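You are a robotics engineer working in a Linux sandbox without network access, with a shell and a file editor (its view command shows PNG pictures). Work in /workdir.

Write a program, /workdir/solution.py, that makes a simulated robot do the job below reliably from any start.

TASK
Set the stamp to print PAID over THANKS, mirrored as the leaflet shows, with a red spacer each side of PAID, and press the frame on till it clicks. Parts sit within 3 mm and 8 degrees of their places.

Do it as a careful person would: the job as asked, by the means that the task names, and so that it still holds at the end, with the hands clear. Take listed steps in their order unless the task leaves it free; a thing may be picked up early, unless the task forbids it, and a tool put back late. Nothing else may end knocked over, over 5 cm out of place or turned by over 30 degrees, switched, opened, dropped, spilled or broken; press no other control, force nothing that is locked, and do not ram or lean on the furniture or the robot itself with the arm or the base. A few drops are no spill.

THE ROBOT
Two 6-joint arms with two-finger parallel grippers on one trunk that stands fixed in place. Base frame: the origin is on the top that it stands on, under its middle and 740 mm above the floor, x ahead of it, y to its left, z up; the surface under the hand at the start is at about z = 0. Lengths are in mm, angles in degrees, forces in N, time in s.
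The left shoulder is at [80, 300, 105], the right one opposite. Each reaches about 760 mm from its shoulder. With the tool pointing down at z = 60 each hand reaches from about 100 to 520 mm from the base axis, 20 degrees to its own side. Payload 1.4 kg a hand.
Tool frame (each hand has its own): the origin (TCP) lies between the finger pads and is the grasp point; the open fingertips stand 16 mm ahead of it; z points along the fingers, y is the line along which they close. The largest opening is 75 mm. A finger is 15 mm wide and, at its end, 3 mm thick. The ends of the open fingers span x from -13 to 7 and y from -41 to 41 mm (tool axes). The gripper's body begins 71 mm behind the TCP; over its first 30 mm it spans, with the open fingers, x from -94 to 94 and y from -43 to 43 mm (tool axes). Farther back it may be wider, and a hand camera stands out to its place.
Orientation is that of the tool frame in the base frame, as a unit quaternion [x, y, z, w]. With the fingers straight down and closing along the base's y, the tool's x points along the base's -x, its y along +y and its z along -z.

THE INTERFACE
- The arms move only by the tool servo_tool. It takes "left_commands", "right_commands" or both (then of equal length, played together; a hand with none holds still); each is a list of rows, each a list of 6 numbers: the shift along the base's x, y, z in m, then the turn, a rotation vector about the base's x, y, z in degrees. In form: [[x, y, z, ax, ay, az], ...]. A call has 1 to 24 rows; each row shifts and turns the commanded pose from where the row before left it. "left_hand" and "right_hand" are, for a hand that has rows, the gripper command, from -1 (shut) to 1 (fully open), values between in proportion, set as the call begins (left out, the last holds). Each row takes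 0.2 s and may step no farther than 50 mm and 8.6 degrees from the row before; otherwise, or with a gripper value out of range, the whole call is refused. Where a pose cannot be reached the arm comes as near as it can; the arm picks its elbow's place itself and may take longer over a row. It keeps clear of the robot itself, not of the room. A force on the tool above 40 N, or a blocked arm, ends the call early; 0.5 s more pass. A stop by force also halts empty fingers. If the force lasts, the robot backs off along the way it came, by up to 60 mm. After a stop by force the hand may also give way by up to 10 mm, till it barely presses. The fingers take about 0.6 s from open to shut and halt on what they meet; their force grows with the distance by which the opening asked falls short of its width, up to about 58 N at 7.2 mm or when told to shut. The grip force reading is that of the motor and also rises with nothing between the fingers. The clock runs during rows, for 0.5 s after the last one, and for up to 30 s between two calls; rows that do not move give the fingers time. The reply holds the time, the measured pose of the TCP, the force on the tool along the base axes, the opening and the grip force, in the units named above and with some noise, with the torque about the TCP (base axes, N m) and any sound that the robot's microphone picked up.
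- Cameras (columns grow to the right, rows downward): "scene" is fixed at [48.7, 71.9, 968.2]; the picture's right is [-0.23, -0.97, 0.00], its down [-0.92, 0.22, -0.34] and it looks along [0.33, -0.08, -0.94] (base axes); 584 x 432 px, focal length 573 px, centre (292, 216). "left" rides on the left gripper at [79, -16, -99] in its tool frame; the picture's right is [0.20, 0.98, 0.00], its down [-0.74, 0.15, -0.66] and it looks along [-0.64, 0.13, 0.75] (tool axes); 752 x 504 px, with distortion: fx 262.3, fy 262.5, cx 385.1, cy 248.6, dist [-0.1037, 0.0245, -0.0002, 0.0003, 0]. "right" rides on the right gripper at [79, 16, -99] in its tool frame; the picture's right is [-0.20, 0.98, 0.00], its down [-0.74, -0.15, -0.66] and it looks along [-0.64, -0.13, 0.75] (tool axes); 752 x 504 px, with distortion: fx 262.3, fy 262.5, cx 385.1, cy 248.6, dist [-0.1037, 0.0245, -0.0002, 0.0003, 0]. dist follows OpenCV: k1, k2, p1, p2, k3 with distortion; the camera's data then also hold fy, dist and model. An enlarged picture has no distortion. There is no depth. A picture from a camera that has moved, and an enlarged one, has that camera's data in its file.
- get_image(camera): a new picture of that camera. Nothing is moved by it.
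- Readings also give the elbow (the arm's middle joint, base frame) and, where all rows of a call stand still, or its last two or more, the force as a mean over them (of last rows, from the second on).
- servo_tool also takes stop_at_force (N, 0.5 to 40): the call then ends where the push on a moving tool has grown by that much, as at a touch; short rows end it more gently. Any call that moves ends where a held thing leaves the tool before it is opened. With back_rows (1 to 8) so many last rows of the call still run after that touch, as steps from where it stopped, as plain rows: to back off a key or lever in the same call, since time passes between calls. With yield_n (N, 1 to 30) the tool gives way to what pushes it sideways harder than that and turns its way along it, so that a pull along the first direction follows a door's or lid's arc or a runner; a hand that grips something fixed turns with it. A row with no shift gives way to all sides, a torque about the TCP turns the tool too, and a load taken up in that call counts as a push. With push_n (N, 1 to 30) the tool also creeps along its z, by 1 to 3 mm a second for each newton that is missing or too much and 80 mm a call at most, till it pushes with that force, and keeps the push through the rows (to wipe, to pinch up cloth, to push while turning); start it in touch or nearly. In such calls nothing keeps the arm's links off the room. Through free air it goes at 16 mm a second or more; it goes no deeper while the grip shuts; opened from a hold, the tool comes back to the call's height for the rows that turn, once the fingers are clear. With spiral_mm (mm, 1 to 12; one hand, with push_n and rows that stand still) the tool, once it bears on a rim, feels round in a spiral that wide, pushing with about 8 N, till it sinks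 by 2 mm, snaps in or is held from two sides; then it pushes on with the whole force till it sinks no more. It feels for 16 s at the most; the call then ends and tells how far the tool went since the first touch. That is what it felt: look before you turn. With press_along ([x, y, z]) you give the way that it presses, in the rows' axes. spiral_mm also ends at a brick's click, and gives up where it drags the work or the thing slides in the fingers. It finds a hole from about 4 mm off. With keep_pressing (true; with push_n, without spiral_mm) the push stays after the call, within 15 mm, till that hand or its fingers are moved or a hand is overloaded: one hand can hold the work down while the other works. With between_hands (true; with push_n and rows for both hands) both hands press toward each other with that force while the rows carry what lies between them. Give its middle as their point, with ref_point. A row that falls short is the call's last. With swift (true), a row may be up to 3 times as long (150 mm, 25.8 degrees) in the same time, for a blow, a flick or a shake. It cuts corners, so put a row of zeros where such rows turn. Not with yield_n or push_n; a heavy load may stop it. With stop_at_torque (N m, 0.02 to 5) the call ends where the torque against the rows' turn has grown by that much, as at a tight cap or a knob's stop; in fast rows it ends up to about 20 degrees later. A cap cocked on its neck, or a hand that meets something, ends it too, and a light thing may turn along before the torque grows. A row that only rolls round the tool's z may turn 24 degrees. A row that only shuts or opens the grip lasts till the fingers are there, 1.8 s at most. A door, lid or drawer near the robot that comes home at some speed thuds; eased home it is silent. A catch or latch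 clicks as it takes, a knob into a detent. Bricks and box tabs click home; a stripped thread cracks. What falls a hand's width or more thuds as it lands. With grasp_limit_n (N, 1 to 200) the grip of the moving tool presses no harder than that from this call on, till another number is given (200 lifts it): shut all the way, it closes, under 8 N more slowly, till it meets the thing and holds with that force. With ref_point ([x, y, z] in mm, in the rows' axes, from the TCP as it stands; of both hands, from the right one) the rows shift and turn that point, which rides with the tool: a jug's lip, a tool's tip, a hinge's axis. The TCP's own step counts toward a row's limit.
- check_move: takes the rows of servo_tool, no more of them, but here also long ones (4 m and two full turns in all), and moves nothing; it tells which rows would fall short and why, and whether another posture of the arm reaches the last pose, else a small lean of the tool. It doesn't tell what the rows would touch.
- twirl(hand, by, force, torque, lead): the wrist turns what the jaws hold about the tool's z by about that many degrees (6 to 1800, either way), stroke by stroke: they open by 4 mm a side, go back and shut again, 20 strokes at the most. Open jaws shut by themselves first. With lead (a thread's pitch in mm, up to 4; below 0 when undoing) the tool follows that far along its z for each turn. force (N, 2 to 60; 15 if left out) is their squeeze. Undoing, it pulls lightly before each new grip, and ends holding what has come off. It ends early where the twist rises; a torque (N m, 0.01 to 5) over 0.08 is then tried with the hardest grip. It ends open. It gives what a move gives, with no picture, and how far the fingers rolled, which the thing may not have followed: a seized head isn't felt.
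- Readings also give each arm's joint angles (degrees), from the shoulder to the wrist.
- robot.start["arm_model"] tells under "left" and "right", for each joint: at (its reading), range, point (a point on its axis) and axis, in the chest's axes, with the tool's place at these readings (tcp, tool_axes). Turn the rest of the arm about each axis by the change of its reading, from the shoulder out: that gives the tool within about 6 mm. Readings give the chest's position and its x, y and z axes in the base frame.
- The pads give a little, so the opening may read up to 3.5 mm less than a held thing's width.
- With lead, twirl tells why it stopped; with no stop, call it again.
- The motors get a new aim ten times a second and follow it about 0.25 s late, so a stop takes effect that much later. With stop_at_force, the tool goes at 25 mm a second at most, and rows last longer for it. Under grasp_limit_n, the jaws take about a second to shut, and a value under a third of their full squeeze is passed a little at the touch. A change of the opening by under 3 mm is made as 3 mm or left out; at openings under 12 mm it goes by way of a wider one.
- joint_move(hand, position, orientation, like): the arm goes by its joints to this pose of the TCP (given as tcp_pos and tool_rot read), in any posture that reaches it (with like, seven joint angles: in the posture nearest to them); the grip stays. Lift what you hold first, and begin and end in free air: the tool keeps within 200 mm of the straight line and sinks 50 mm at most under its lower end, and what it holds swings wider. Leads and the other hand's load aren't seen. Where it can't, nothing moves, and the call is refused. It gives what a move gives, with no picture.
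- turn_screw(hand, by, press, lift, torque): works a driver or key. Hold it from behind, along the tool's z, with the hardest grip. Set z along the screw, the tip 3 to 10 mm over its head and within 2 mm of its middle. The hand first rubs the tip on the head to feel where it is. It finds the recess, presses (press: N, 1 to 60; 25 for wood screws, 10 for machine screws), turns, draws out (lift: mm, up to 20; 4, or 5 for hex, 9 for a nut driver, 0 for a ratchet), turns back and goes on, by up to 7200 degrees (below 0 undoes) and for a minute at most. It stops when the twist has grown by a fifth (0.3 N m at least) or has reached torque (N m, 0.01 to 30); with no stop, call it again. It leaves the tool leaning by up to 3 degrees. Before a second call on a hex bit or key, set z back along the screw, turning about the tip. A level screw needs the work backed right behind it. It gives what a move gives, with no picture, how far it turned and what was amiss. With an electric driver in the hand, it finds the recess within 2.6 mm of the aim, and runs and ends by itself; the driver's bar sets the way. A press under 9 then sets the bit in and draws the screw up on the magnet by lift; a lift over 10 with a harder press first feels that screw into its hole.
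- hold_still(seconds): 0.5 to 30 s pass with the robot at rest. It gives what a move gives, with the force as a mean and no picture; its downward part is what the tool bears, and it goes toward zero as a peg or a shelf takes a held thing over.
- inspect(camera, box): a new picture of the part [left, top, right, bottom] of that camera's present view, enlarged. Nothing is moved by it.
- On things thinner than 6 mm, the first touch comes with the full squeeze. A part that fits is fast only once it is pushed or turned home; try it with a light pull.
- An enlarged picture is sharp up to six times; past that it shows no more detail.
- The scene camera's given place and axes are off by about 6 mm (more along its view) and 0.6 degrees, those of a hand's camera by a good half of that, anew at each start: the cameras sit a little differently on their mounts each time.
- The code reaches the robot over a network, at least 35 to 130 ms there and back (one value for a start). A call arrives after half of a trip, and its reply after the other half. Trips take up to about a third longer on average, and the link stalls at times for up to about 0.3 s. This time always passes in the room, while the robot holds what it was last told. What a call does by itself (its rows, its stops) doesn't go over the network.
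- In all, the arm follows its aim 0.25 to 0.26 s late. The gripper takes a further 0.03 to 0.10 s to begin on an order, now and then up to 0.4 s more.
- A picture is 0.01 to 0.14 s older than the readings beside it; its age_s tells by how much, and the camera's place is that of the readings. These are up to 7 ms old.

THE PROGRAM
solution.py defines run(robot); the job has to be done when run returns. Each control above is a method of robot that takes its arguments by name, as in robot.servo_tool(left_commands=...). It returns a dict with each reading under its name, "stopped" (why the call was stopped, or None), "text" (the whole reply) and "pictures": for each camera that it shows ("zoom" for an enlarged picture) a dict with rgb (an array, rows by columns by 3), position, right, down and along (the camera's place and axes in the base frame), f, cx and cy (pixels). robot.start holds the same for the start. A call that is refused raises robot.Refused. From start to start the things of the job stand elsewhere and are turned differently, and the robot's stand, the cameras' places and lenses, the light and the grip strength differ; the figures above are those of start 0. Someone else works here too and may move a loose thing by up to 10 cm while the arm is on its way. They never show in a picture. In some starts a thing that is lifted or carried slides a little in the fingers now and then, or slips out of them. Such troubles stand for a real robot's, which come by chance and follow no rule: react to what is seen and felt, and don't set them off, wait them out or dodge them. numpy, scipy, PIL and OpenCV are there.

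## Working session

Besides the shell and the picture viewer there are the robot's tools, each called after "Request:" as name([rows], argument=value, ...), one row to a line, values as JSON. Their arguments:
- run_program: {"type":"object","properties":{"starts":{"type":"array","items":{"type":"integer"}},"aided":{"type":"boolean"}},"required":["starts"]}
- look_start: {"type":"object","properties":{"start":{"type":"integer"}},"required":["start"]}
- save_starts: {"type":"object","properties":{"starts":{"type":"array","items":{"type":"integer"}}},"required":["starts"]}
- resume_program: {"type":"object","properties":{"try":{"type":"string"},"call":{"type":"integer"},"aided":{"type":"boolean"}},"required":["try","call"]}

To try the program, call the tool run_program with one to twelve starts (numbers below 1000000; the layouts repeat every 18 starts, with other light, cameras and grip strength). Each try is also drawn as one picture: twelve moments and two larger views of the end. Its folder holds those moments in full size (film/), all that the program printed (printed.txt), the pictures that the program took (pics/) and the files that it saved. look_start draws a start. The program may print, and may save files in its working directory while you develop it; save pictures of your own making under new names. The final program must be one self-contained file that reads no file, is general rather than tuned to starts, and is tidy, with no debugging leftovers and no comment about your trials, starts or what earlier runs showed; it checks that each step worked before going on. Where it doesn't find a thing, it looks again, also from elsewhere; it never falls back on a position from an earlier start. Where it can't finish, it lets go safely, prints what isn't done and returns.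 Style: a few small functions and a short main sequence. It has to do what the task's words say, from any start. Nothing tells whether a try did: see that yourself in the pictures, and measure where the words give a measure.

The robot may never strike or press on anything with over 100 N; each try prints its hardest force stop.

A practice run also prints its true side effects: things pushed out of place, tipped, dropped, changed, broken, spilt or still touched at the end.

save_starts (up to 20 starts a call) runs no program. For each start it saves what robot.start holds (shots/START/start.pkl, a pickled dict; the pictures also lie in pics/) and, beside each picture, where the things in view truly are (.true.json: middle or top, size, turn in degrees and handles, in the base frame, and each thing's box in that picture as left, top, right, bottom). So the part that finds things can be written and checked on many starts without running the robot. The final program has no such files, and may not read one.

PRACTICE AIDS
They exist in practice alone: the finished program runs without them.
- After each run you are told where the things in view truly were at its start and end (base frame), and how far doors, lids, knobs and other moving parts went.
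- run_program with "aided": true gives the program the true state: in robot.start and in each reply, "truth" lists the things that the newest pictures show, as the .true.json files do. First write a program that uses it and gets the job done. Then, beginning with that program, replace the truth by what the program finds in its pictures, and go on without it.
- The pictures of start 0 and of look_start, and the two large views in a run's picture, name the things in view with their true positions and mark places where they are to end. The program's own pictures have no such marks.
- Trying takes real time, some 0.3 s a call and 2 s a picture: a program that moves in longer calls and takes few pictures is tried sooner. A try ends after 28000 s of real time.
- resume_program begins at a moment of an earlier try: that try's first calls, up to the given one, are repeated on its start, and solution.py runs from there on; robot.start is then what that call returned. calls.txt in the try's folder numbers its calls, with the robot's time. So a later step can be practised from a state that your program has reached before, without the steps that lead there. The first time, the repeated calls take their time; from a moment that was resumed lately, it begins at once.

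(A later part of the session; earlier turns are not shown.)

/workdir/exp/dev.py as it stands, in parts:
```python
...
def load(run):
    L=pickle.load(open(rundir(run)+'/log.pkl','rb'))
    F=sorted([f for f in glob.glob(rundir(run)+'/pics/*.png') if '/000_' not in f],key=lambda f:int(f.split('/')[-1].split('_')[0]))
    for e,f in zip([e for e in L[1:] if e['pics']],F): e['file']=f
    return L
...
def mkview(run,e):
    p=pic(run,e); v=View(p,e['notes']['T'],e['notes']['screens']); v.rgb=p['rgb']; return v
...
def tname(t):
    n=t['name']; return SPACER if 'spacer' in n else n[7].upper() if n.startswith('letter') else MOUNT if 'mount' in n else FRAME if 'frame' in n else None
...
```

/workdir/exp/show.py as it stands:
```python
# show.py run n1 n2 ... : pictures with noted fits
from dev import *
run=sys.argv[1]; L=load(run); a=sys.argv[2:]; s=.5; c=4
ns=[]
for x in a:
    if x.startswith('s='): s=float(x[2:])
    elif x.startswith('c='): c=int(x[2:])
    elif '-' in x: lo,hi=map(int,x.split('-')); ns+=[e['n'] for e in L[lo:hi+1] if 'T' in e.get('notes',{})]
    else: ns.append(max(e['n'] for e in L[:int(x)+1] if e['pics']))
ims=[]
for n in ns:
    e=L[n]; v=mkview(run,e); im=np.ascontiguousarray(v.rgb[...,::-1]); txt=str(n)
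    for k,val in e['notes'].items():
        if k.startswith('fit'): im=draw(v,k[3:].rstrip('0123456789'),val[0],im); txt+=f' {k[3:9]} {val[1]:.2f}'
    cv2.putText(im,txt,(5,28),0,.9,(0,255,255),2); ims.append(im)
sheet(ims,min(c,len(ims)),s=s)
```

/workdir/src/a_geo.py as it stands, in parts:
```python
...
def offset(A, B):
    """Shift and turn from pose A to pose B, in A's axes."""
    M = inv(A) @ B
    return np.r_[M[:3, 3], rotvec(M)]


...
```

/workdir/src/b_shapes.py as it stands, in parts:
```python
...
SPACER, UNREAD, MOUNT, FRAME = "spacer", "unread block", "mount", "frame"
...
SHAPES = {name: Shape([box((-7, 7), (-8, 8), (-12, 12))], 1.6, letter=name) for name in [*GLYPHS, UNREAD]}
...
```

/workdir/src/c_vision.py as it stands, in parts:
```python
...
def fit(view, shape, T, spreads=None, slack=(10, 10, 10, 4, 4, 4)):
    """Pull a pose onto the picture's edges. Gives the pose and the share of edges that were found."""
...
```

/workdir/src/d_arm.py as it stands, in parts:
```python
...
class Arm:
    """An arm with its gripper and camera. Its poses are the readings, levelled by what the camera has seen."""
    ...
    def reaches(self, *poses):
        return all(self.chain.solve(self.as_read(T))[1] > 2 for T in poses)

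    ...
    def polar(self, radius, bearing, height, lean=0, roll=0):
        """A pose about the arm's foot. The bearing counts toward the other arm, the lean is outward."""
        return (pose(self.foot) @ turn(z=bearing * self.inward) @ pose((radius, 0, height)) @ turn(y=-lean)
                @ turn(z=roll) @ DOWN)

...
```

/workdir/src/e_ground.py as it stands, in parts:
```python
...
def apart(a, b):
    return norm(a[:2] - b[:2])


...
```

View /workdir/pics/m.png

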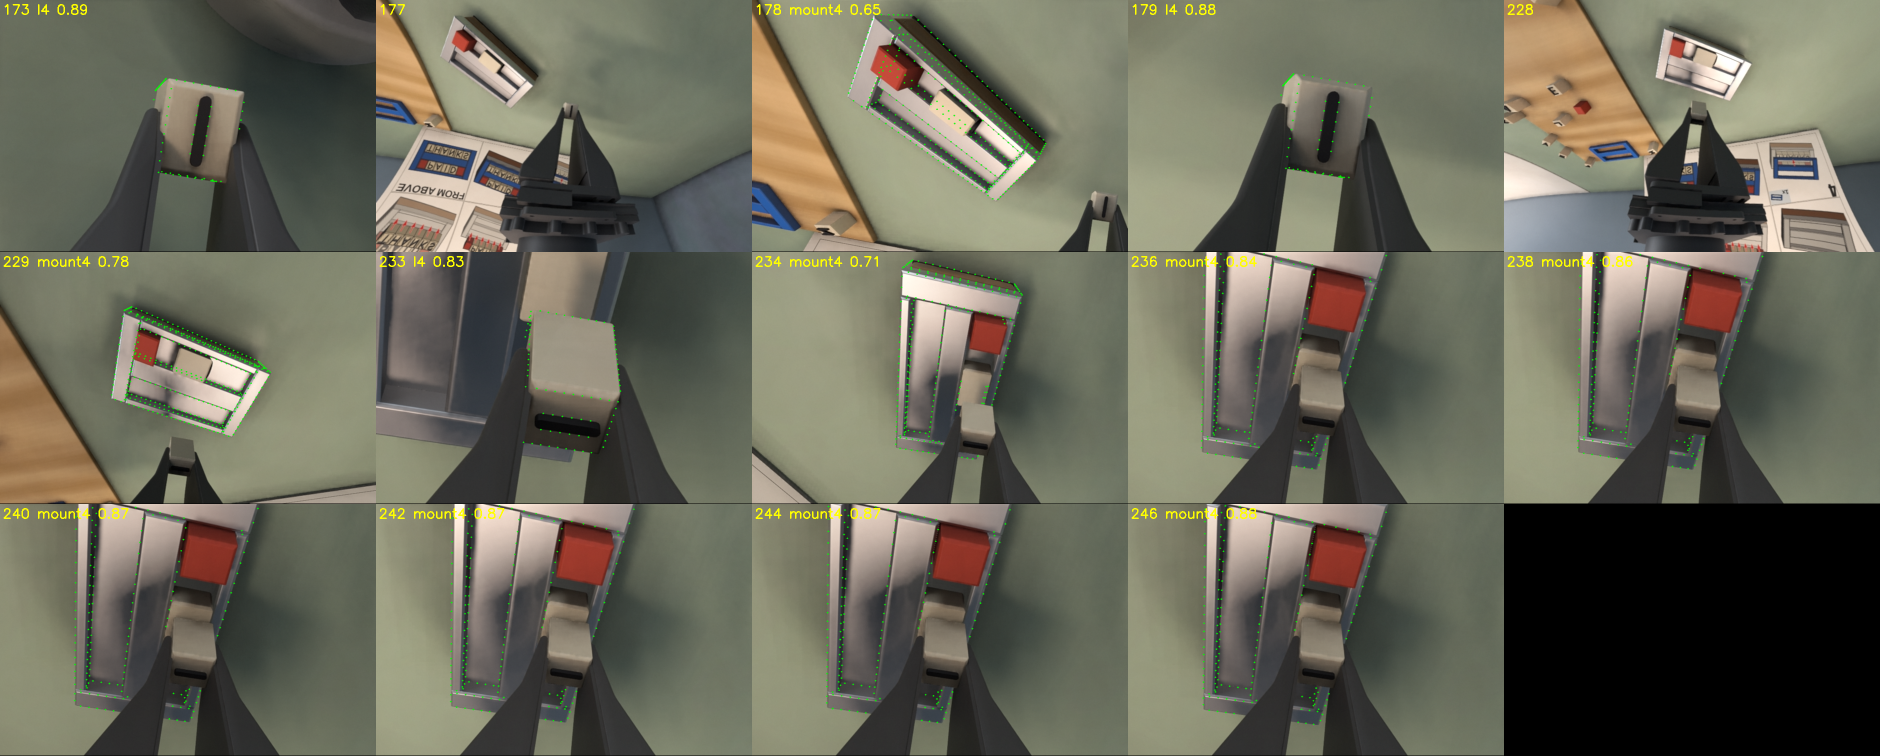

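```bash
cd /workdir/exp; python show.py 16:9 137-160 s=.6 c=4; python - <<'E'
from dev import *
L=load('16:9')
for e in L[140:162]:
    a=e['args']
    if e['kind']=='servo_tool':
        c=np.array(a['left_commands']); print(e['n'],len(c),(c.sum(0)*[1000,1000,1000,1,1,1]).round(1),a.get('left_hand'),e['left_tcp_pos'],e['left_finger_gap'],e['left_ft_force'],e['stopped'],e.get('sound'))
    if e.get('truth'): print('   ',e['n'],[(t['name'],t.get('middle'),t.get('size')) for t in e['truth'] if 'letter d' in t['name']])
print(L[146].keys()); print(L[146]['text'])
E
```

```text
140 1 [ 2.4  9.  -1.1 -0.2  0.5  7.7] None [260.3, 185.3, 101.1] 14.4 [1.3, 0.0, 0.5] None None
    140 [('letter d block', None, [14.0, 16.0, 26.0])]
141 1 [ 1.1  0.3 -4.5 -0.7 -0.4  0.7] None [261.7, 185.5, 97.4] 14.1 [0.7, -1.5, 0.0] None None
    141 [('letter d block', None, [14.0, 16.0, 26.0])]
    142 [('letter d block', None, [14.0, 16.0, 26.0])]
    143 [('letter d block', None, [14.0, 16.0, 26.0])]
144 4 [ -2.9   2.5 -28.9   1.3  -2.7  -0.2] None [259.6, 188.4, 69.6] 14.1 [2.7, -0.4, 1.0] None None
    144 [('letter d block', None, [14.0, 16.0, 26.0])]
    145 [('letter d block', None, [14.0, 16.0, 26.0])]
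146 4 [  0.   -0.1 -11.9  -0.1   0.   -0. ] None [260.1, 187.9, 57.8] 14.1 [0.0, 0.3, -0.3] None None
    146 [('letter d block', None, [14.0, 16.0, 26.0])]
    147 [('letter d block', None, [14.0, 16.0, 26.0])]
148 2 [-3.1 -4.6 -2.  -0.2  0.1 -0. ] None [258.4, 184.6, 56.2] 14.1 [0.3, 1.5, 2.9] None None
    148 [('letter d block', None, [14.0, 16.0, 26.0])]
    149 [('letter d block', None, [14.0, 16.0, 26.0])]
150 1 [-1.2 -1.8 -0.4 -0.1  0.1 -0. ] None [257.8, 184.0, 56.2] 14.1 [1.2, -0.4, 2.8] None None
    150 [('letter d block', None, [14.0, 16.0, 26.0])]
    151 [('letter d block', None, [14.0, 16.0, 26.0])]
152 5 [0. 0. 0. 0. 0. 0.] -0.41333333333333333 [257.4, 183.0, 56.4] 22.1 [0.9, 0.4, 1.2] None None
    152 [('letter d block', None, [14.0, 16.0, 26.0])]
153 2 [ 0.   0.  24.  -0.1  0.  -0. ] None [254.5, 183.0, 75.9] 22.1 [-0.9, 0.9, -0.6] None None
    153 [('letter d block', None, [14.0, 16.0, 26.0])]
154 5 [0. 0. 0. 0. 0. 0.] 0.19999999999999996 [254.3, 182.3, 76.2] 45.1 [-0.6, -0.8, 0.3] None None
    154 [('letter d block', None, [14.0, 16.0, 26.0])]
    155 [('letter d block', None, [14.0, 16.0, 26.0])]
156 2 [ 0.   0.  20.  -0.1  0.  -0. ] None [254.7, 182.6, 95.7] 45.1 [-0.8, 0.8, 0.0] None None
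    156 [('letter d block', None, [14.0, 16.0, 26.0])]
    157 [('letter d block', None, [14.0, 16.0, 26.0])]
158 8 [-126.  -159.7  -10.9   -7.7   15.1  -55.5] 1.0 [129.7, 21.6, 86.8] 74.9 [-0.6, 3.6, -1.6] None None
    158 [('letter d block', None, [14.0, 16.0, 26.0])]
    159 [('letter d block', None, [14.0, 16.0, 26.0])]
    160 [('letter d block', None, [14.0, 16.0, 26.0])]
    161 [('letter d block', None, [14.0, 16.0, 26.0])]
dict_keys(['stopped', 'text', 'clock', 'left_tcp_pos', 'left_tool_rot', 'left_ft_force', 'left_wrist_torque', 'left_finger_gap', 'left_finger_force', 'left_joint angles', 'left_elbow', 'right_tcp_pos', 'right_tool_rot', 'right_ft_force', 'right_wrist_torque', 'right_finger_gap', 'right_finger_force', 'right_joint angles', 'right_elbow', "left joints allow a turn about the tool's z of", 'chest position', 'chest axes', 'truth', 'kind', 'args', 'n', 'pics'])
clock: 143.5
left_tcp_pos: [260.1, 187.9, 57.8]
left_tool_rot: [-0.47, 0.881, -0.052, 0.02]
left_ft_force: [0.0, 0.3, -0.3]
left_wrist_torque: [0.01, 0.03, 0.01]
left_finger_gap: 14.1
left_finger_force: 53.0
left_joint angles: [16.8, -11.0, 0.0, 130.5, 54.7, 87.4, 73.1]
left_elbow: [31.0, 308.9, 364.1]
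right_tcp_pos: [262.6, -354.1, 125.0]
right_tool_rot: [0.129, 0.992, 0.008, 0.009]
right_ft_force: [-0.4, -0.4, 1.1]
right_wrist_torque: [0.01, 0.05, -0.02]
right_finger_gap: 74.9
right_finger_force: 0.0
right_joint angles: [-15.5, -4.9, 0.0, 109.2, 74.8, 89.0, -0.7]
right_elbow: [58.0, -298.9, 368.1]
left joints allow a turn about the tool's z of: [210.0, -40.0]
chest position: [-0.1, 0.2, 105.0]
chest axes: [[1.0, 0.0, 0.0], [0.0, 1.0, 0.0], [0.0, 0.0, 1.0]]
```

View /workdir/pics/m.png

```text
The path /workdir/pics/m.png does not exist. Please provide a valid path.
```

```bash
cd /workdir/exp; python - <<'E'
from dev import *
L=load('16:9')
for e in L[145:162]:
    if e['pics']: print('   ',e['n'],[{k:v for k,v in t.items() if k!='name'} for t in e['truth'] if 'letter d' in t['name']])
E
python show.py 16:9 137-160 s=.6 c=4
```

```text
    145 [{'centre': [261.0, 192.0, 53.0], 'size': [14.0, 16.0, 26.0], 'yaw': 59.0, 'tilt': 4, 'foot_top_z': [39.0, 66.0]}]
    147 [{'centre': [261.0, 192.0, 41.0], 'size': [14.0, 16.0, 26.0], 'yaw': 59.0, 'tilt': 5, 'foot_top_z': [28.0, 55.0]}]
    149 [{'centre': [260.0, 189.0, 40.0], 'size': [14.0, 16.0, 26.0], 'yaw': 59.0, 'tilt': 5, 'foot_top_z': [26.0, 53.0]}]
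    151 [{'centre': [260.0, 188.0, 40.0], 'size': [14.0, 16.0, 26.0], 'yaw': 59.0, 'tilt': 5, 'foot_top_z': [26.0, 53.0]}]
    155 [{'centre': [260.0, 189.0, 40.0], 'size': [14.0, 16.0, 26.0], 'yaw': 58.0, 'tilt': 6, 'foot_top_z': [26.0, 53.0]}]
    159 [{'centre': [260.0, 189.0, 40.0], 'size': [14.0, 16.0, 26.0], 'yaw': 58.0, 'tilt': 6, 'foot_top_z': [26.0, 53.0]}]
    160 [{'centre': [260.0, 189.0, 40.0], 'size': [14.0, 16.0, 26.0], 'yaw': 58.0, 'tilt': 6, 'foot_top_z': [26.0, 53.0]}]
    161 [{'centre': [260.0, 189.0, 40.0], 'size': [14.0, 16.0, 26.0], 'yaw': 58.0, 'tilt': 6, 'foot_top_z': [26.0, 53.0]}]
```

View /workdir/pics/m.png

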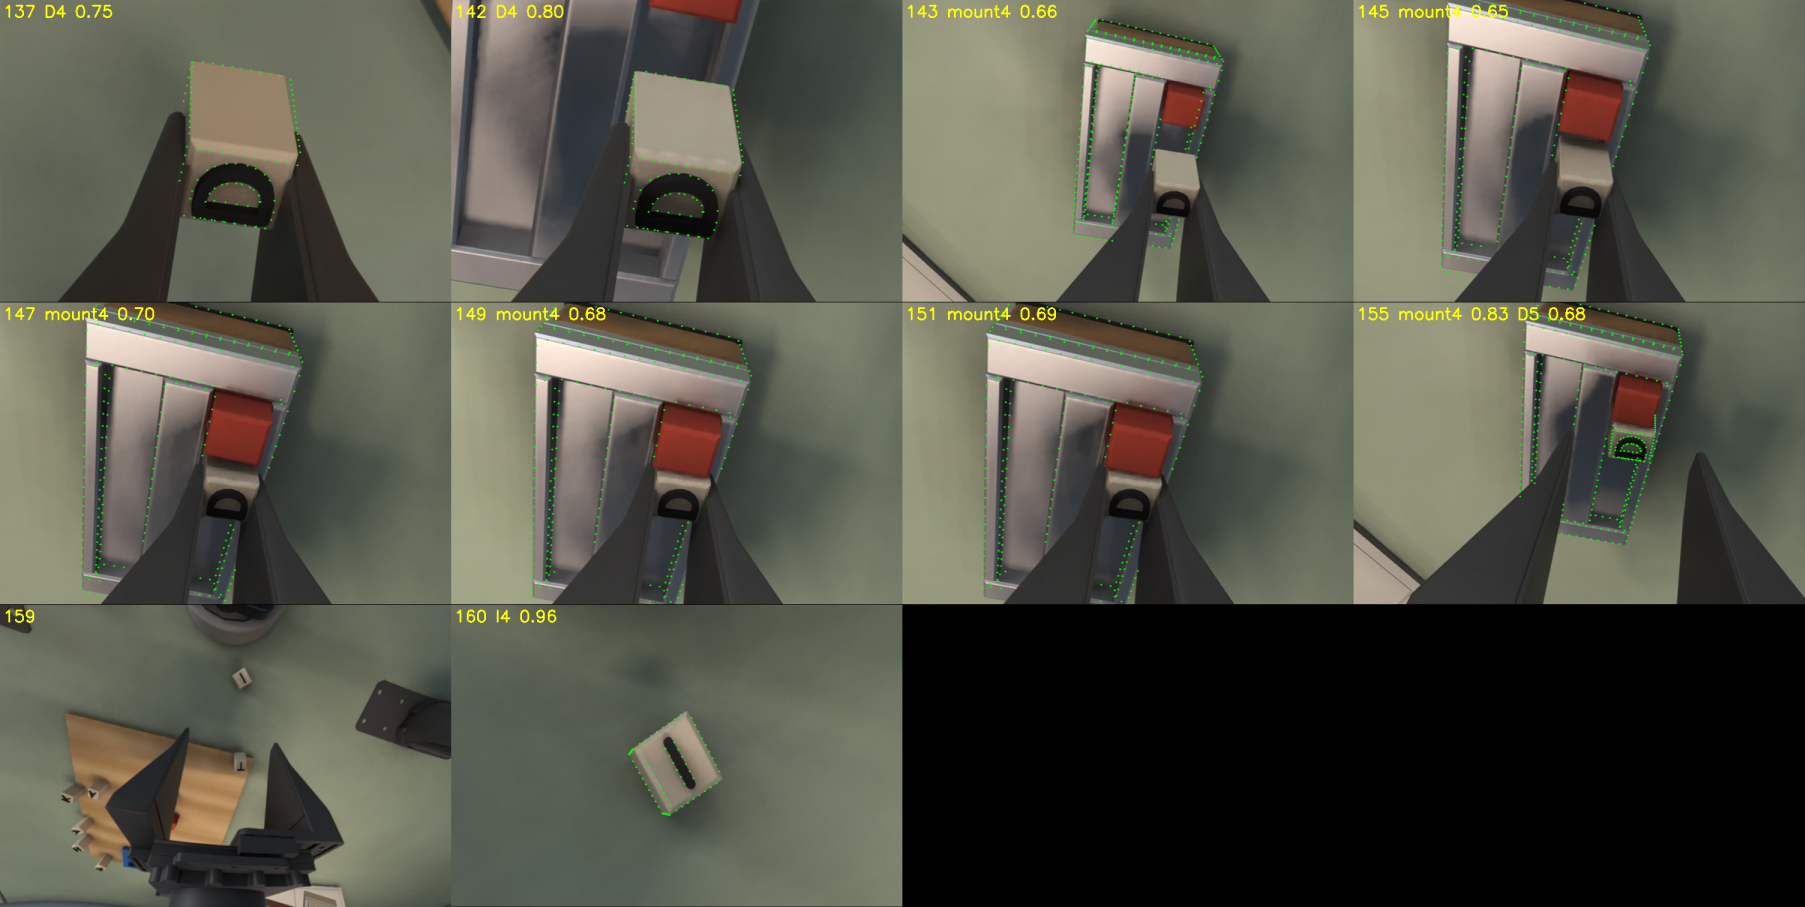

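```bash
cd /workdir/exp; cat > calls.py <<'E'
# calls.py run lo-hi [thing]
from dev import *
L=load(sys.argv[1]); lo,hi=map(int,sys.argv[2].split('-')); who=sys.argv[3:] 
for e in L[lo:hi+1]:
    a=e['args']
    if e['kind']=='servo_tool':
        h='left' if 'left_commands' in a else 'right'
        c=np.array(a[h+'_commands']); print(e['n'],h[0],len(c),(c.sum(0)*[1000,1000,1000,1,1,1]).round(1),'' if a.get(h+'_hand') is None else 'g%.0f'%((a[h+'_hand']+1)*37.5),e[h+'_tcp_pos'],e[h+'_finger_gap'],e[h+'_ft_force'],e['stopped'] or '',[l for l in e['text'].splitlines() if 'sound' in l or 'hear' in l or 'click' in l or 'thud' in l] or '')
    elif e['kind']=='check_move': print(e['n'],'check',e['text'][:150])
    elif e['pics'] and who and e.get('truth'): print('   ',e['n'],[(tname(t),t['centre'],t['yaw'],t.get('tilt')) for t in e['truth'] if tname(t) in who])
E
python calls.py 16:9 158-190 D I
```

```text
158 l 8 [-126.  -159.7  -10.9   -7.7   15.1  -55.5] g75 [129.7, 21.6, 86.8] 74.9 [-0.6, 3.6, -1.6]  
    159 [('I', [80.0, 30.0, 13.0], -42.0, 0), ('D', [260.0, 189.0, 40.0], 58.0, 6)]
    160 [('I', [80.0, 30.0, 13.0], -42.0, 0), ('D', [260.0, 189.0, 40.0], 58.0, 6)]
    161 [('I', [80.0, 30.0, 13.0], -42.0, 0), ('D', [260.0, 189.0, 40.0], 58.0, 6)]
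162 check every row is in reach
163 check every row is in reach
164 l 8 [-51.8   7.2 -16.8  -7.6  21.5  41.2] g26 [76.6, 28.2, 69.8] 26.2 [1.0, -0.4, 1.8]  
    165 [('I', [80.0, 30.0, 13.0], -42.0, 0), ('D', [260.0, 189.0, 40.0], 58.0, 6)]
166 l 1 [ 0.9 -0.5 -7.7 -0.6 -0.9  0.9]  [78.6, 28.4, 63.2] 26.2 [0.6, -1.3, -0.1]  
    167 [('I', [80.0, 30.0, 13.0], -42.0, 0), ('D', [260.0, 189.0, 40.0], 58.0, 6)]
168 l 2 [ -0.2  -1.  -17.7   0.1  -0.5  -0.3]  [79.5, 26.8, 46.0] 26.2 [1.5, -0.5, -0.5]  
    169 [('I', [80.0, 30.0, 13.0], -42.0, 0), ('D', [260.0, 189.0, 40.0], 58.0, 6)]
170 l 1 [-1.7  0.1 -7.3  0.3  0.1 -0.3]  [77.9, 27.7, 38.2] 26.2 [0.6, 0.0, 1.7]  
171 l 5 [0. 0. 0. 0. 0. 0.] g0 [76.9, 28.2, 37.7] 12.2 [0.0, 0.5, 1.1]  
172 l 3 [ 0.   0.  55.  -0.   0.1 -0. ]  [76.3, 29.1, 90.1] 12.2 [-0.1, -0.3, -1.1]  
    173 [('I', [79.0, 31.0, 65.0], -42.0, 1), ('D', [260.0, 189.0, 40.0], 58.0, 6)]
174 check every row is in reach
175 check every row is in reach
176 l 18 [204.3 281.9  10.3  26.  -42.3 -31.7]  [281.2, 309.2, 102.4] 12.2 [1.8, -0.1, 0.9]  
    177 [('I', [280.0, 308.0, 84.0], -85.0, 38), ('D', [271.0, 205.0, 33.0], -115.0, 90)]
    178 [('I', [280.0, 308.0, 84.0], -85.0, 38), ('D', [271.0, 205.0, 33.0], -115.0, 90)]
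    179 [('I', [280.0, 308.0, 84.0], -85.0, 38), ('D', [271.0, 205.0, 33.0], -115.0, 90)]
180 check every row is in reach
181 check every row is in reach
182 l 9 [-44.4  90.4 -35.8 -19.4  34.4  52.2]  [235.7, 400.3, 65.9] 12.2 [-0.8, -1.2, -0.8]  
183 l 1 [  1.   -0.5 -11.3  -0.3  -0.2   0.7]  [237.4, 399.9, 56.3] 12.2 [1.0, -0.3, -0.3]  
184 l 1 [ 0.  0. -3.  0.  0.  0.]  [237.7, 399.9, 53.3] 12.2 [-0.1, -1.3, 0.2]  
185 l 1 [ 0.  0. -3.  0.  0.  0.]  [236.9, 399.8, 50.6] 12.2 [-0.2, -0.1, 0.2]  
186 l 1 [ 0.  0. -3.  0.  0.  0.]  [237.4, 400.0, 47.8] 12.2 [0.9, -0.3, 0.5]  
187 l 1 [ 0.  0. -3.  0.  0.  0.]  [237.7, 400.1, 44.9] 12.2 [0.7, -0.4, 0.5]  
188 l 1 [ 0.  0. -3.  0.  0.  0.]  [237.9, 399.2, 42.1] 12.2 [-0.8, -0.1, 1.5]  
189 l 1 [ 0.  0. -3.  0.  0.  0.]  [238.2, 400.5, 38.6] 12.2 [1.0, 0.2, 0.0]  
190 l 1 [ 0.  0. -3.  0.  0.  0.]  [238.0, 399.7, 35.7] 12.2 [0.0, -0.2, 0.6]  
```

```bash
cd /workdir/exp; python - <<'E'
from dev import *
for r in ('16:1','16:7','16:9'):
    L=load(r); last={}
    for e in L:
        if e['pics'] and e.get('truth'):
            m=[t for t in e['truth'] if tname(t)==MOUNT]
            if m: M=m[0]
            for t in e['truth']:
                if tname(t) not in (None,MOUNT,FRAME) and apart(np.array(t['centre']),np.array(M['centre']))<50 and t['centre'][2]<62:
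                    k=(t['name'],t['centre'][2],t['tilt'],t['yaw'])
                    if last.get(t['name'])!=k: print(r,e['n'],t['name'],t['centre'],t['yaw'],t['tilt'],t['foot_top_z'])
                    last[t['name']]=k
class R: start=pickle.load(open('/workdir/shots/9/start.pkl','rb'))
a=Arm(R,'left')
for lean in (0,12,24):
  print(lean,[(r,max([z for z in range(20,300,5) if a.reaches(a.polar(r,20,z,lean))],default=None)) for r in (130,165,210,260,300,350,380,410,450,480,510)])
E
head -62 ../runs/016_start1/printed.txt | cut -c1-200
```

```text
16:1 163 blank spacer [329.0, 67.0, 50.0] 47.0 1 [39.0, 61.0]
16:1 165 blank spacer [328.0, 68.0, 48.0] 47.0 0 [38.0, 59.0]
16:1 167 blank spacer [328.0, 68.0, 41.0] 47.0 0 [30.0, 52.0]
16:1 169 blank spacer [329.0, 68.0, 37.0] 46.0 0 [27.0, 48.0]
16:1 173 blank spacer [331.0, 69.0, 37.0] 46.0 1 [27.0, 48.0]
16:1 177 blank spacer [330.0, 69.0, 37.0] 47.0 0 [26.0, 47.0]
16:1 246 letter d block [318.0, 57.0, 53.0] -134.0 1 [40.0, 66.0]
16:1 248 letter d block [318.0, 57.0, 45.0] -134.0 0 [32.0, 58.0]
16:1 250 blank spacer [330.0, 70.0, 37.0] 46.0 0 [26.0, 47.0]
16:1 250 letter d block [321.0, 59.0, 40.0] -134.0 1 [28.0, 53.0]
16:1 252 blank spacer [330.0, 70.0, 37.0] 46.0 1 [26.0, 47.0]
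16:1 256 blank spacer [330.0, 70.0, 37.0] 46.0 0 [26.0, 47.0]
16:1 256 letter d block [320.0, 59.0, 39.0] -133.0 0 [26.0, 52.0]
16:1 334 letter i block [308.0, 47.0, 52.0] 46.0 1 [39.0, 65.0]
16:1 336 letter i block [308.0, 47.0, 40.0] 46.0 1 [27.0, 53.0]
16:1 338 letter i block [309.0, 48.0, 39.0] 46.0 1 [26.0, 52.0]
16:1 340 blank spacer [330.0, 70.0, 37.0] 46.0 1 [26.0, 47.0]
16:1 340 letter d block [321.0, 60.0, 39.0] -134.0 1 [26.0, 52.0]
16:1 342 letter i block [311.0, 49.0, 39.0] 46.0 2 [26.0, 52.0]
16:1 346 blank spacer [330.0, 70.0, 37.0] 46.0 0 [26.0, 47.0]
16:1 346 letter i block [311.0, 49.0, 39.0] 46.0 0 [26.0, 52.0]
16:1 346 letter d block [320.0, 59.0, 39.0] -134.0 0 [26.0, 52.0]
16:1 415 letter a block [300.0, 36.0, 52.0] -133.0 1 [38.0, 65.0]
16:1 417 letter a block [299.0, 36.0, 51.0] -133.0 1 [38.0, 64.0]
16:1 419 letter a block [298.0, 36.0, 49.0] -133.0 1 [36.0, 63.0]
16:1 421 letter a block [297.0, 36.0, 52.0] -133.0 1 [39.0, 65.0]
16:1 423 letter a block [298.0, 36.0, 45.0] -133.0 0 [32.0, 58.0]
16:1 425 letter a block [299.0, 38.0, 40.0] -134.0 0 [27.0, 53.0]
16:1 429 letter a block [301.0, 40.0, 39.0] -134.0 0 [26.0, 52.0]
16:1 433 letter a block [301.0, 39.0, 39.0] -133.0 0 [26.0, 52.0]
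16:1 502 letter p block [285.0, 22.0, 54.0] -133.0 3 [40.0, 67.0]
16:1 504 letter p block [286.0, 21.0, 46.0] -133.0 3 [32.0, 59.0]
16:1 516 letter p block [287.0, 25.0, 56.0] -134.0 2 [43.0, 70.0]
16:1 518 letter p block [289.0, 27.0, 54.0] -134.0 2 [41.0, 67.0]
16:1 520 letter p block [290.0, 27.0, 44.0] -134.0 2 [31.0, 58.0]
16:1 522 blank spacer [330.0, 70.0, 37.0] 47.0 0 [26.0, 47.0]
16:1 522 letter p block [292.0, 29.0, 41.0] -134.0 2 [28.0, 54.0]
16:1 522 letter a block [301.0, 40.0, 39.0] -134.0 0 [26.0, 52.0]
16:1 524 letter p block [292.0, 29.0, 41.0] -134.0 3 [28.0, 54.0]
16:1 524 letter a block [301.0, 40.0, 39.0] -134.0 1 [26.0, 52.0]
16:1 524 letter i block [311.0, 49.0, 39.0] 46.0 1 [26.0, 52.0]
16:1 524 letter d block [321.0, 60.0, 39.0] -134.0 1 [26.0, 52.0]
16:1 528 blank spacer [330.0, 70.0, 37.0] 46.0 0 [26.0, 47.0]
16:1 528 letter p block [292.0, 29.0, 39.0] -134.0 0 [26.0, 52.0]
16:1 528 letter a block [301.0, 39.0, 39.0] -134.0 0 [26.0, 52.0]
16:1 528 letter i block [311.0, 49.0, 39.0] 46.0 0 [26.0, 52.0]
16:1 528 letter d block [321.0, 60.0, 39.0] -134.0 0 [26.0, 52.0]
16:7 168 blank spacer [283.0, 105.0, 51.0] 92.0 0 [40.0, 61.0]
16:7 170 blank spacer [283.0, 105.0, 50.0] 92.0 0 [40.0, 61.0]
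16:7 174 blank spacer [280.0, 105.0, 49.0] 92.0 0 [39.0, 60.0]
16:7 176 blank spacer [280.0, 104.0, 42.0] 92.0 0 [31.0, 52.0]
16:7 178 blank spacer [280.0, 105.0, 37.0] 92.0 1 [27.0, 48.0]
16:7 186 blank spacer [281.0, 108.0, 37.0] 93.0 0 [26.0, 47.0]
16:7 254 letter d block [282.0, 90.0, 55.0] -88.0 1 [42.0, 68.0]
16:7 256 letter d block [282.0, 90.0, 42.0] -88.0 1 [29.0, 55.0]
16:7 258 letter d block [282.0, 92.0, 41.0] -88.0 1 [28.0, 54.0]
16:7 260 letter d block [282.0, 92.0, 41.0] -88.0 2 [28.0, 54.0]
16:7 264 letter d block [281.0, 92.0, 39.0] -88.0 0 [26.0, 52.0]
16:9 108 blank spacer [255.0, 180.0, 51.0] 58.0 1 [41.0, 62.0]
16:9 110 blank spacer [255.0, 180.0, 41.0] 58.0 1 [30.0, 51.0]
16:9 112 blank spacer [252.0, 176.0, 37.0] 58.0 1 [27.0, 48.0]
16:9 118 blank spacer [253.0, 176.0, 37.0] 58.0 0 [26.0, 47.0]
16:9 145 letter d block [261.0, 192.0, 53.0] 59.0 4 [39.0, 66.0]
16:9 147 letter d block [261.0, 192.0, 41.0] 59.0 5 [28.0, 55.0]
16:9 149 letter d block [260.0, 189.0, 40.0] 59.0 5 [26.0, 53.0]
16:9 149 blank spacer [253.0, 176.0, 37.0] 58.0 1 [26.0, 47.0]
16:9 155 letter d block [260.0, 189.0, 40.0] 58.0 6 [26.0, 53.0]
16:9 155 blank spacer [253.0, 176.0, 37.0] 58.0 0 [26.0, 47.0]
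16:9 177 letter d block [271.0, 205.0, 33.0] -115.0 90 [26.0, 40.0]
16:9 222 letter i block [269.0, 203.0, 53.0] -122.0 1 [40.0, 66.0]
16:9 222 letter d block [271.0, 205.0, 33.0] -1.0 90 [26.0, 40.0]
16:9 224 letter i block [269.0, 203.0, 52.0] -122.0 1 [39.0, 66.0]
16:9 224 letter d block [271.0, 204.0, 33.0] 15.0 89 [26.0, 40.0]
16:9 228 letter d block [271.0, 204.0, 33.0] -103.0 90 [26.0, 40.0]
16:9 236 letter i block [269.0, 205.0, 53.0] -121.0 1 [40.0, 66.0]
16:9 236 letter d block [271.0, 204.0, 33.0] 3.0 90 [26.0, 40.0]
16:9 238 letter d block [271.0, 204.0, 33.0] 6.0 90 [26.0, 40.0]
16:9 240 letter i block [269.0, 205.0, 53.0] -122.0 1 [40.0, 66.0]
16:9 240 letter d block [271.0, 204.0, 33.0] 15.0 90 [26.0, 40.0]
16:9 242 letter d block [271.0, 204.0, 33.0] 63.0 90 [26.0, 40.0]
16:9 244 letter d block [271.0, 204.0, 33.0] 98.0 90 [26.0, 40.0]
16:9 246 letter i block [269.0, 203.0, 52.0] -122.0 1 [39.0, 65.0]
16:9 246 letter d block [270.0, 204.0, 33.0] 91.0 90 [26.0, 40.0]
16:9 250 letter d block [270.0, 203.0, 33.0] -103.0 90 [26.0, 40.0]
16:9 258 letter i block [270.0, 205.0, 54.0] -121.0 1 [41.0, 67.0]
16:9 260 letter i block [270.0, 204.0, 52.0] -121.0 1 [39.0, 66.0]
16:9 260 letter d block [270.0, 203.0, 33.0] 18.0 90 [26.0, 40.0]
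16:9 265 letter d block [270.0, 203.0, 33.0] -103.0 90 [26.0, 40.0]
0 [(130, 150), (165, 160), (210, 170), (260, 165), (300, 160), (350, 135), (380, 120), (410, 95), (450, 40), (480, None), (510, None)]
12 [(130, 180), (165, 200), (210, 210), (260, 215), (300, 215), (350, 200), (380, 190), (410, 170), (450, 135), (480, 100), (510, 40)]
24 [(130, 215), (165, 240), (210, 260), (260, 270), (300, 270), (350, 260), (380, 250), (410, 240), (450, 215), (480, 185), (510, 145)]
38 SETBACK the right arm has no way there
38 SETBACK the right arm has no way there
69 SETBACK the left arm has no way there
77 things unread block[295, -358, 7]* L[367, -237, 18] H[378, -320, 18] E[320, -186, 20] A[365, -180, 19] P[409, -211, 18] A[426, -323, 18] spacer[338, -136, 17] D[298, -220, 21] unread block[345, -58
89 take right spacer 326.0 -137.5  19.4 | 1.0
93 follow failed spacer 93 0.16
93 SETBACK the spacer is not where it was
99 SETBACK the spacer is not where it was
103 take right spacer 382.0 -126.7  20.0 | 1.0
115 load   0.2  -0.7   0.2  -0.2   0.6  -0.0 | True
120 load   0.2  -0.1  -0.3  -0.0   0.0   0.0 | True
144 take left spacer 121.3  10.2  16.3 | 1.0
156 load   0.2  -0.3  -0.5  -0.1  -0.3   0.1 | True
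160 load  -0.5  -0.2   0.7   0.0  -0.3  -0.0 | True
163 align  -1.8   0.9   0.0   0.2  -0.5  -0.1 |   1.5  -1.1   1.5 |
165 align  -2.1  -0.3  -1.9  -0.4   0.0   0.1 |  -1.2  -0.1   0.0 |
167 down   3.8  -0.4   4.0  -0.4   0.0   0.1 |   0.1   0.6   0.2 |
169 slide   2.9   0.0   0.3  -0.4  -0.0  -0.2 |  -0.2  -0.1   0.3 | 298.1  61.8  33.2 |
171 slide   1.2   0.4   0.2  -0.4  -0.0  -0.4 |  -0.4  -0.7   0.4 | 298.3  61.9  33.4 |
173 slide   0.7   0.4   0.2  -0.5  -0.1  -0.4 |  -1.8  -1.4   2.4 | 298.4  61.9  33.4 |
177 end   0.3   0.5   0.4   0.0   0.0   0.6 |
184 take right D 285.0 -215.6  20.2 | 1.0
196 load   0.6  -0.2   0.0   0.0   0.5  -0.1 | True
203 load   0.2  -0.1  -0.4   0.0   0.1  -0.0 | True
226 take left D 163.2  11.0  17.7 | 1.0
238 load   0.5   0.4  -1.4   0.1   0.8   0.0 | True
243 load  -0.0   0.0   0.1   0.1  -0.2   0.0 | True
246 align  -0.1   0.3  -0.1  -0.3  -0.1  -0.1 |   2.6  -2.5   0.2 |
248 down   4.9   0.4   4.6   0.0  -0.1  -0.1 |   0.1   0.1   0.6 |
250 slide   1.1   0.6   0.3   0.1  -0.3  -0.2 |  -0.6  -1.0   1.1 | 298.5  61.9  33.8 |
252 slide   1.0   0.6   0.2   0.1  -0.4  -0.3 |  -0.4  -1.1   0.7 | 298.3  62.1  33.9 |
256 end   0.4   0.4  -0.0  -0.0   0.1  -0.1 |
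264 take right I 248.1 -128.4  21.4 | 1.0
264 SETBACK the right hand has no grip on the I
272 take left I 247.2 -109.8  22.2 | 1.0
284 load   0.6  -0.9  -2.3   0.6  -0.0  -0.1 | True
290 load   0.5  -1.3  -2.8   2.0  -0.0  -0.2 | True
312 take left I 251.6 289.6  11.7 | 1.0
326 load   0.9   0.7  -0.3   0.1   0.6   0.1 | True
331 load   0.2  -0.0  -0.2   0.0  -0.1  -0.0 | True
334 align  -0.5   0.3   0.9  -0.1   0.3  -0.4 |   0.8  -0.6   0.8 |
336 down   4.3   0.4   0.3  -0.3  -0.3  -0.3 |   0.1   0.2   0.0 |
338 slide   3.2   0.5  -0.4  -0.5  -0.5  -0.6 |   0.5  -2.7   3.1 | 298.8  62.4  34.0 |
340 slide   0.4   0.8  -0.3  -0.6  -0.9  -0.5 |  -0.7  -1.7   1.2 | 299.0  62.8  33.9 |
342 slide   0.3   0.8  -0.2  -0.7  -1.2  -0.6 |  -1.3  -1.9   0.5 | 298.8  62.7  34.0 |
346 follow failed I 346 0.5
346 end  99.0  99.0  99.0  99.0  99.0  99.0 |
354 take right A 362.9 -181.0  20.9 | 1.0
366 load  -1.1   0.7  -1.2   0.1  -0.8  -0.1 | True
371 load  -0.1  -0.0  -0.1   0.0   0.0   0.0 | True
396 take left A 115.9  15.9  21.5 | 1.0
408 load  -0.4   0.3  -0.0   0.0  -0.3  -0.1 | True
412 load  -0.1   0.1   0.1   0.1   0.1  -0.0 | True
415 align  -1.8   1.3  -0.8  -0.3   0.0  -0.1 |  -0.1  -0.1   0.8 |
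417 align  -1.4   0.8  -1.3  -0.4   0.4   0.0 |   0.0  -0.3  -0.1 |
419 align  -0.4   0.0  -3.1  -0.4   0.5  -0.0 |   0.7  -0.2  -0.5 |
421 align   0.1  -0.6  -0.8  -0.2   0.3  -0.0 |   0.2  -1.4   0.7 |
423 down   5.3  -0.3   5.0   0.2   0.3  -0.0 |   1.4  -1.3   0.7 |
425 slide   2.6  -0.5   0.5   0.2   0.5  -0.3 |  -1.1   0.0  -0.5 | 298.7  62.6  34.1 |
427 slide   0.7  -0.4   0.0   0.1   0.5  -0.5 |  -0.9  -1.6   0.9 | 298.9  62.6  34.2 |
429 slide   0.6  -0.4  -0.2   0.1   0.4  -0.6 |  -0.6  -1.9   1.1 | 298.9  62.4  34.2 |
433 end  -0.2  -0.1  -0.5   0.0  -0.0  -1.2 |
```

```bash
cd /workdir/exp; cat > c3.py <<'E'
# in-hand fits with free rotation
from dev import *
for r in sys.argv[1:]:
    L=load(r)
    for e in L:
        n=e.get('notes',{})
        f=[(k,v) for k,v in n.items() if k.startswith('fit')]
        if len(f)==1 and 'spot' not in n and 'mount' not in f[0][0]:
            name=f[0][0][3:].rstrip('0123456789'); T=f[0][1][0]; H=inv(n['tool'])@T
            if norm(H[:3,3])<25 and abs(H[1,3])<3 and n['screens'][0][1][1,0,1]<9.6:
                v=mkview(r,e); T2,s=fit(v,SHAPES[name],T,slack=(3,3,3,5,5,5))
                tr=[t['tilt'] for t in e['truth'] if tname(t)==name and apart(np.array(t['centre']),T[:3,3])<35]
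                print(r,e['n'],name,'H',H[:3,3].round(1),'lean %.0f'%np.degrees(np.arctan2(H[0,2],-H[2,2])),'free',offset(T,T2).round(1),'share %.2f %.2f'%(f[0][1][1],s),'est tilt %.1f %.1f'%(np.degrees(np.arccos(T[2,2])),np.degrees(np.arccos(T2[2,2]))),tr)
E
python c3.py 16:9 16:1
```

```text
16:9 101 spacer H [ 1.6  0.1 15.7] lean 0 free [-0.2 -0.4 -0.2 -1.5 -0.3  1.3] share 0.86 0.86 est tilt 0.8 1.9 [1]
16:9 105 spacer H [ 1.4  0.3 16. ] lean -1 free [-0.3 -0.1  0.4  2.1 -0.4  0.8] share 0.88 0.87 est tilt 1.2 2.1 [1]
16:9 137 D H [ 2.7  0.6 16.1] lean 2 free [ 0.4 -0.3 -0.7 -1.9  0.2  0.6] share 0.75 0.83 est tilt 1.3 2.6 [3]
16:9 142 D H [ 2.6  0.4 16.3] lean 2 free [ 0.1 -0.  -0.2 -0.5  0.   2.4] share 0.80 0.87 est tilt 0.5 0.5 [2]
16:9 173 I H [-0.1  0.4 19.9] lean 39 free [ 0.1  0.   0.1  0.  -0.6  0.2] share 0.89 0.90 est tilt 2.6 2.7 [1]
16:9 179 I H [-0.5  0.4 20.4] lean 39 free [ 0.   0.   1.   0.9 -0.8  0.2] share 0.88 0.88 est tilt 40.3 39.3 [38]
16:9 215 I H [ 2.3 -0.1 14.5] lean 0 free [ 0.1  0.2 -0.2  2.4  0.1  1.4] share 0.82 0.81 est tilt 0.4 2.8 [0]
16:9 219 I H [ 2.   0.  14.9] lean -0 free [ 0.1  0.2 -0.1  1.5  0.   1.3] share 0.85 0.84 est tilt 0.6 1.8 [1]
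16:9 233 I H [ 2.   0.  14.9] lean -0 free [ 0.2  0.2 -0.3  1.4  0.1  1.1] share 0.83 0.82 est tilt 0.3 1.6 [0]
16:9 255 I H [ 2.   0.  14.9] lean -0 free [ 0.1  0.2 -0.2  1.9  0.   1.1] share 0.83 0.82 est tilt 0.3 1.7 [2]
16:9 267 I H [ 1.9 -0.  15.1] lean -0 free [ 0.1  0.2 -0.2  2.1  0.   1. ] share 0.85 0.86 est tilt 0.7 2.1 [1]
16:1 115 spacer H [ 1.4 -0.7 16. ] lean -1 free [ 0.2  0.2 -0.3 -1.4  0.1 -0.6] share 0.87 0.87 est tilt 1.4 2.0 [1]
16:1 120 spacer H [ 1.2 -0.8 16.4] lean -1 free [ 0.   0.  -0.  -0.7  0.  -0.3] share 0.87 0.87 est tilt 0.5 1.1 [1]
16:1 156 spacer H [ 2.1  0.3 15.9] lean -0 free [ 0.2 -0.3  0.2 -1.8  0.4  1.5] share 0.81 0.85 est tilt 1.1 1.8 [0]
16:1 160 spacer H [ 2.6  0.1 15.3] lean 0 free [-0.2  0.2  0.3  2.7 -0.3  1.6] share 0.82 0.84 est tilt 0.6 2.5 [2]
16:1 196 D H [ 2.2 -0.2 15.1] lean -1 free [ 0.3 -0.3 -0.4 -0.8  0.2 -1.4] share 0.85 0.86 est tilt 0.5 0.7 [0]
16:1 203 D H [ 2.  -0.4 15.5] lean -1 free [ 0.3 -0.3 -0.4 -0.8  0.1 -1.2] share 0.84 0.86 est tilt 2.2 2.7 [2]
16:1 238 D H [ 1.8  0.4 15.5] lean -1 free [ 0.2  0.2 -0.2  0.4  0.1  1.4] share 0.82 0.84 est tilt 0.9 1.3 [1]
16:1 243 D H [ 1.9  0.4 15.4] lean -1 free [-0.1 -0.2  0.2 -0.8 -0.   0.3] share 0.84 0.87 est tilt 0.3 1.0 [1]
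16:1 284 I H [-1.   0.6 22.5] lean 11 free [ 0.3 -0.5 -1.1  0.7 -0.7  0.2] share 0.85 0.90 est tilt 0.8 1.8 [1]
16:1 326 I H [ 1.4  0.7 15.7] lean -1 free [ 0.  -0.  -0.   0.2  0.  -0.1] share 0.86 0.86 est tilt 0.6 0.7 [0]
16:1 331 I H [ 1.2  0.7 15.9] lean -0 free [ 0.  -0.1 -0.1  0.6  0.  -0.1] share 0.86 0.86 est tilt 0.6 1.0 [0]
16:1 366 A H [ 2.5 -0.7 16.3] lean -1 free [-0.   0.  -0.   0.3  0.  -0.5] share 0.83 0.84 est tilt 1.0 1.0 [1]
16:1 371 A H [ 2.4 -0.7 16.4] lean -1 free [ 0.1 -0.   0.1  0.3  0.1 -0.5] share 0.84 0.84 est tilt 0.5 0.7 [1]
16:1 408 A H [ 2.4  0.3 15.3] lean 0 free [ 0.4  0.2 -0.6 -0.7  0.4  1.2] share 0.79 0.82 est tilt 0.2 1.0 [2]
16:1 412 A H [ 2.5  0.4 15.2] lean 0 free [ 0.3  0.  -0.4 -0.4  0.2  0.8] share 0.79 0.81 est tilt 0.9 0.8 [1]
16:1 452 P H [ 1.2 -0.8 19.9] lean -2 free [ 0.  -0.  -0.1 -0.   0.  -1.1] share 0.88 0.88 est tilt 1.9 1.9 [0]
16:1 458 P H [ 1.3 -0.8 19.7] lean -2 free [-0.2  0.   0.3 -0.2 -0.1 -0.5] share 0.87 0.86 est tilt 2.4 2.3 [1]
16:1 494 P H [ 2.1  0.3 15.9] lean -0 free [ 0.7  0.1 -0.9 -0.9  0.5  1.6] share 0.83 0.87 est tilt 0.8 0.7 [1]
16:1 499 P H [ 1.   0.6 17.5] lean -1 free [ 0.3  0.  -0.4 -0.1  0.2  1.1] share 0.87 0.88 est tilt 0.8 1.1 [1]
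16:1 513 P H [ 0.9  0.6 17.5] lean -1 free [ 0.2  0.  -0.2 -0.1  0.2  1.1] share 0.88 0.89 est tilt 0.1 0.4 [1]
```

```bash
cd /workdir/exp; sed -n 62,90p ../runs/016_start1/printed.txt | cut -c1-160; python calls.py 16:1 595-606 spacer; python show.py 16:1 87-93 598-604 611-615 s=.6 c=4
```

```text
433 end  -0.2  -0.1  -0.5   0.0  -0.0  -1.2 |
440 take right P 418.2 -218.4  19.1 | 1.0
452 load   1.8  -0.8  -2.8  -0.1   1.9  -0.0 | True
458 load  -0.1  -0.0   0.2  -0.0  -0.2  -0.0 | True
482 take left P 162.8  10.6  17.4 | 1.0
494 load  -0.0   0.3  -0.1   0.1   0.5   0.1 | True
499 load   1.1   0.3  -1.6   0.0   0.6   0.1 | True
502 align  -2.7   0.0   0.7  -0.2   0.7   0.3 |   1.6  -1.0   0.0 |
504 down  12.0   1.1   5.7   0.2   0.3   0.1 |  -0.5  -0.7   0.9 |
504 SETBACK the P did not enter the channel
513 load   0.1   0.0  -0.0   0.0  -0.0   0.0 | True
516 align   3.7  -0.4   2.5   0.3  -0.1  -0.8 |   1.4  -2.5   0.9 |
518 align   0.9  -0.2  -0.2  -0.2  -0.2  -0.4 |  -0.9   1.2   0.1 |
520 down   5.1   0.8   3.1  -0.3  -0.3  -0.2 |   0.1  -0.7  -0.1 |
522 slide   2.5   0.7   0.0  -0.5  -0.5  -0.3 |  -0.2  -1.4   0.4 | 299.7  63.4  35.1 |
524 slide   2.4   0.9  -0.2  -0.6  -0.7  -0.6 |  -0.8  -1.3   0.3 | 300.1  63.7  35.3 |
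528 end  -0.3   0.5  -0.5  -0.0   0.1   1.0 |
535 take right spacer 492.0 -99.8  15.9 | 1.0
539 follow failed spacer 539 0.41
539 SETBACK the spacer is not where it was
546 take right spacer 491.2 -99.6  16.9 | 1.0
550 follow failed spacer 550 0.45
550 SETBACK the spacer is not where it was
557 take right spacer 491.4 -99.7  16.2 | 1.0
561 follow failed spacer 561 0.44
561 SETBACK the spacer is not where it was
568 take right spacer 491.9 -100.6  16.4 | 1.0
572 follow failed spacer 572 0.27
572 SETBACK the spacer is not where it was
595 r 2 [ 0.  0. 20.  0.  0. -0.]  [491.0, -102.4, 84.0] 26.2 [2.3, 2.0, 0.0]  
596 check every row is in reach
597 r 8 [-41.3 -17.4   6.5   1.5  -3.    3.9] g75 [454.6, -118.2, 87.7] 75.0 [0.5, 0.7, -0.7]  
    598 [('spacer', [330.0, 70.0, 37.0], 46.0, 0), ('spacer', [488.0, -97.0, 19.0], -72.0, 0)]
    599 [('spacer', [330.0, 70.0, 37.0], 46.0, 0), ('spacer', [488.0, -97.0, 19.0], -72.0, 0)]
    600 [('spacer', [330.0, 70.0, 37.0], 46.0, 0), ('spacer', [488.0, -97.0, 19.0], -72.0, 0)]
601 check every row is in reach
602 check every row is in reach
603 r 7 [ 41.5  21.3 -10.5  -1.4   3.1  -3.6] g26 [489.8, -98.6, 78.2] 26.4 [0.4, -1.1, 0.6]  
    604 [('spacer', [330.0, 70.0, 37.0], 46.0, 0), ('spacer', [488.0, -97.0, 19.0], -72.0, 0)]
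605 r 2 [ 0.  0. 20.  0.  0. -0.]  [497.2, -96.0, 99.7] 26.4 [0.8, 0.6, 0.8]  
606 check every row is in reach
```

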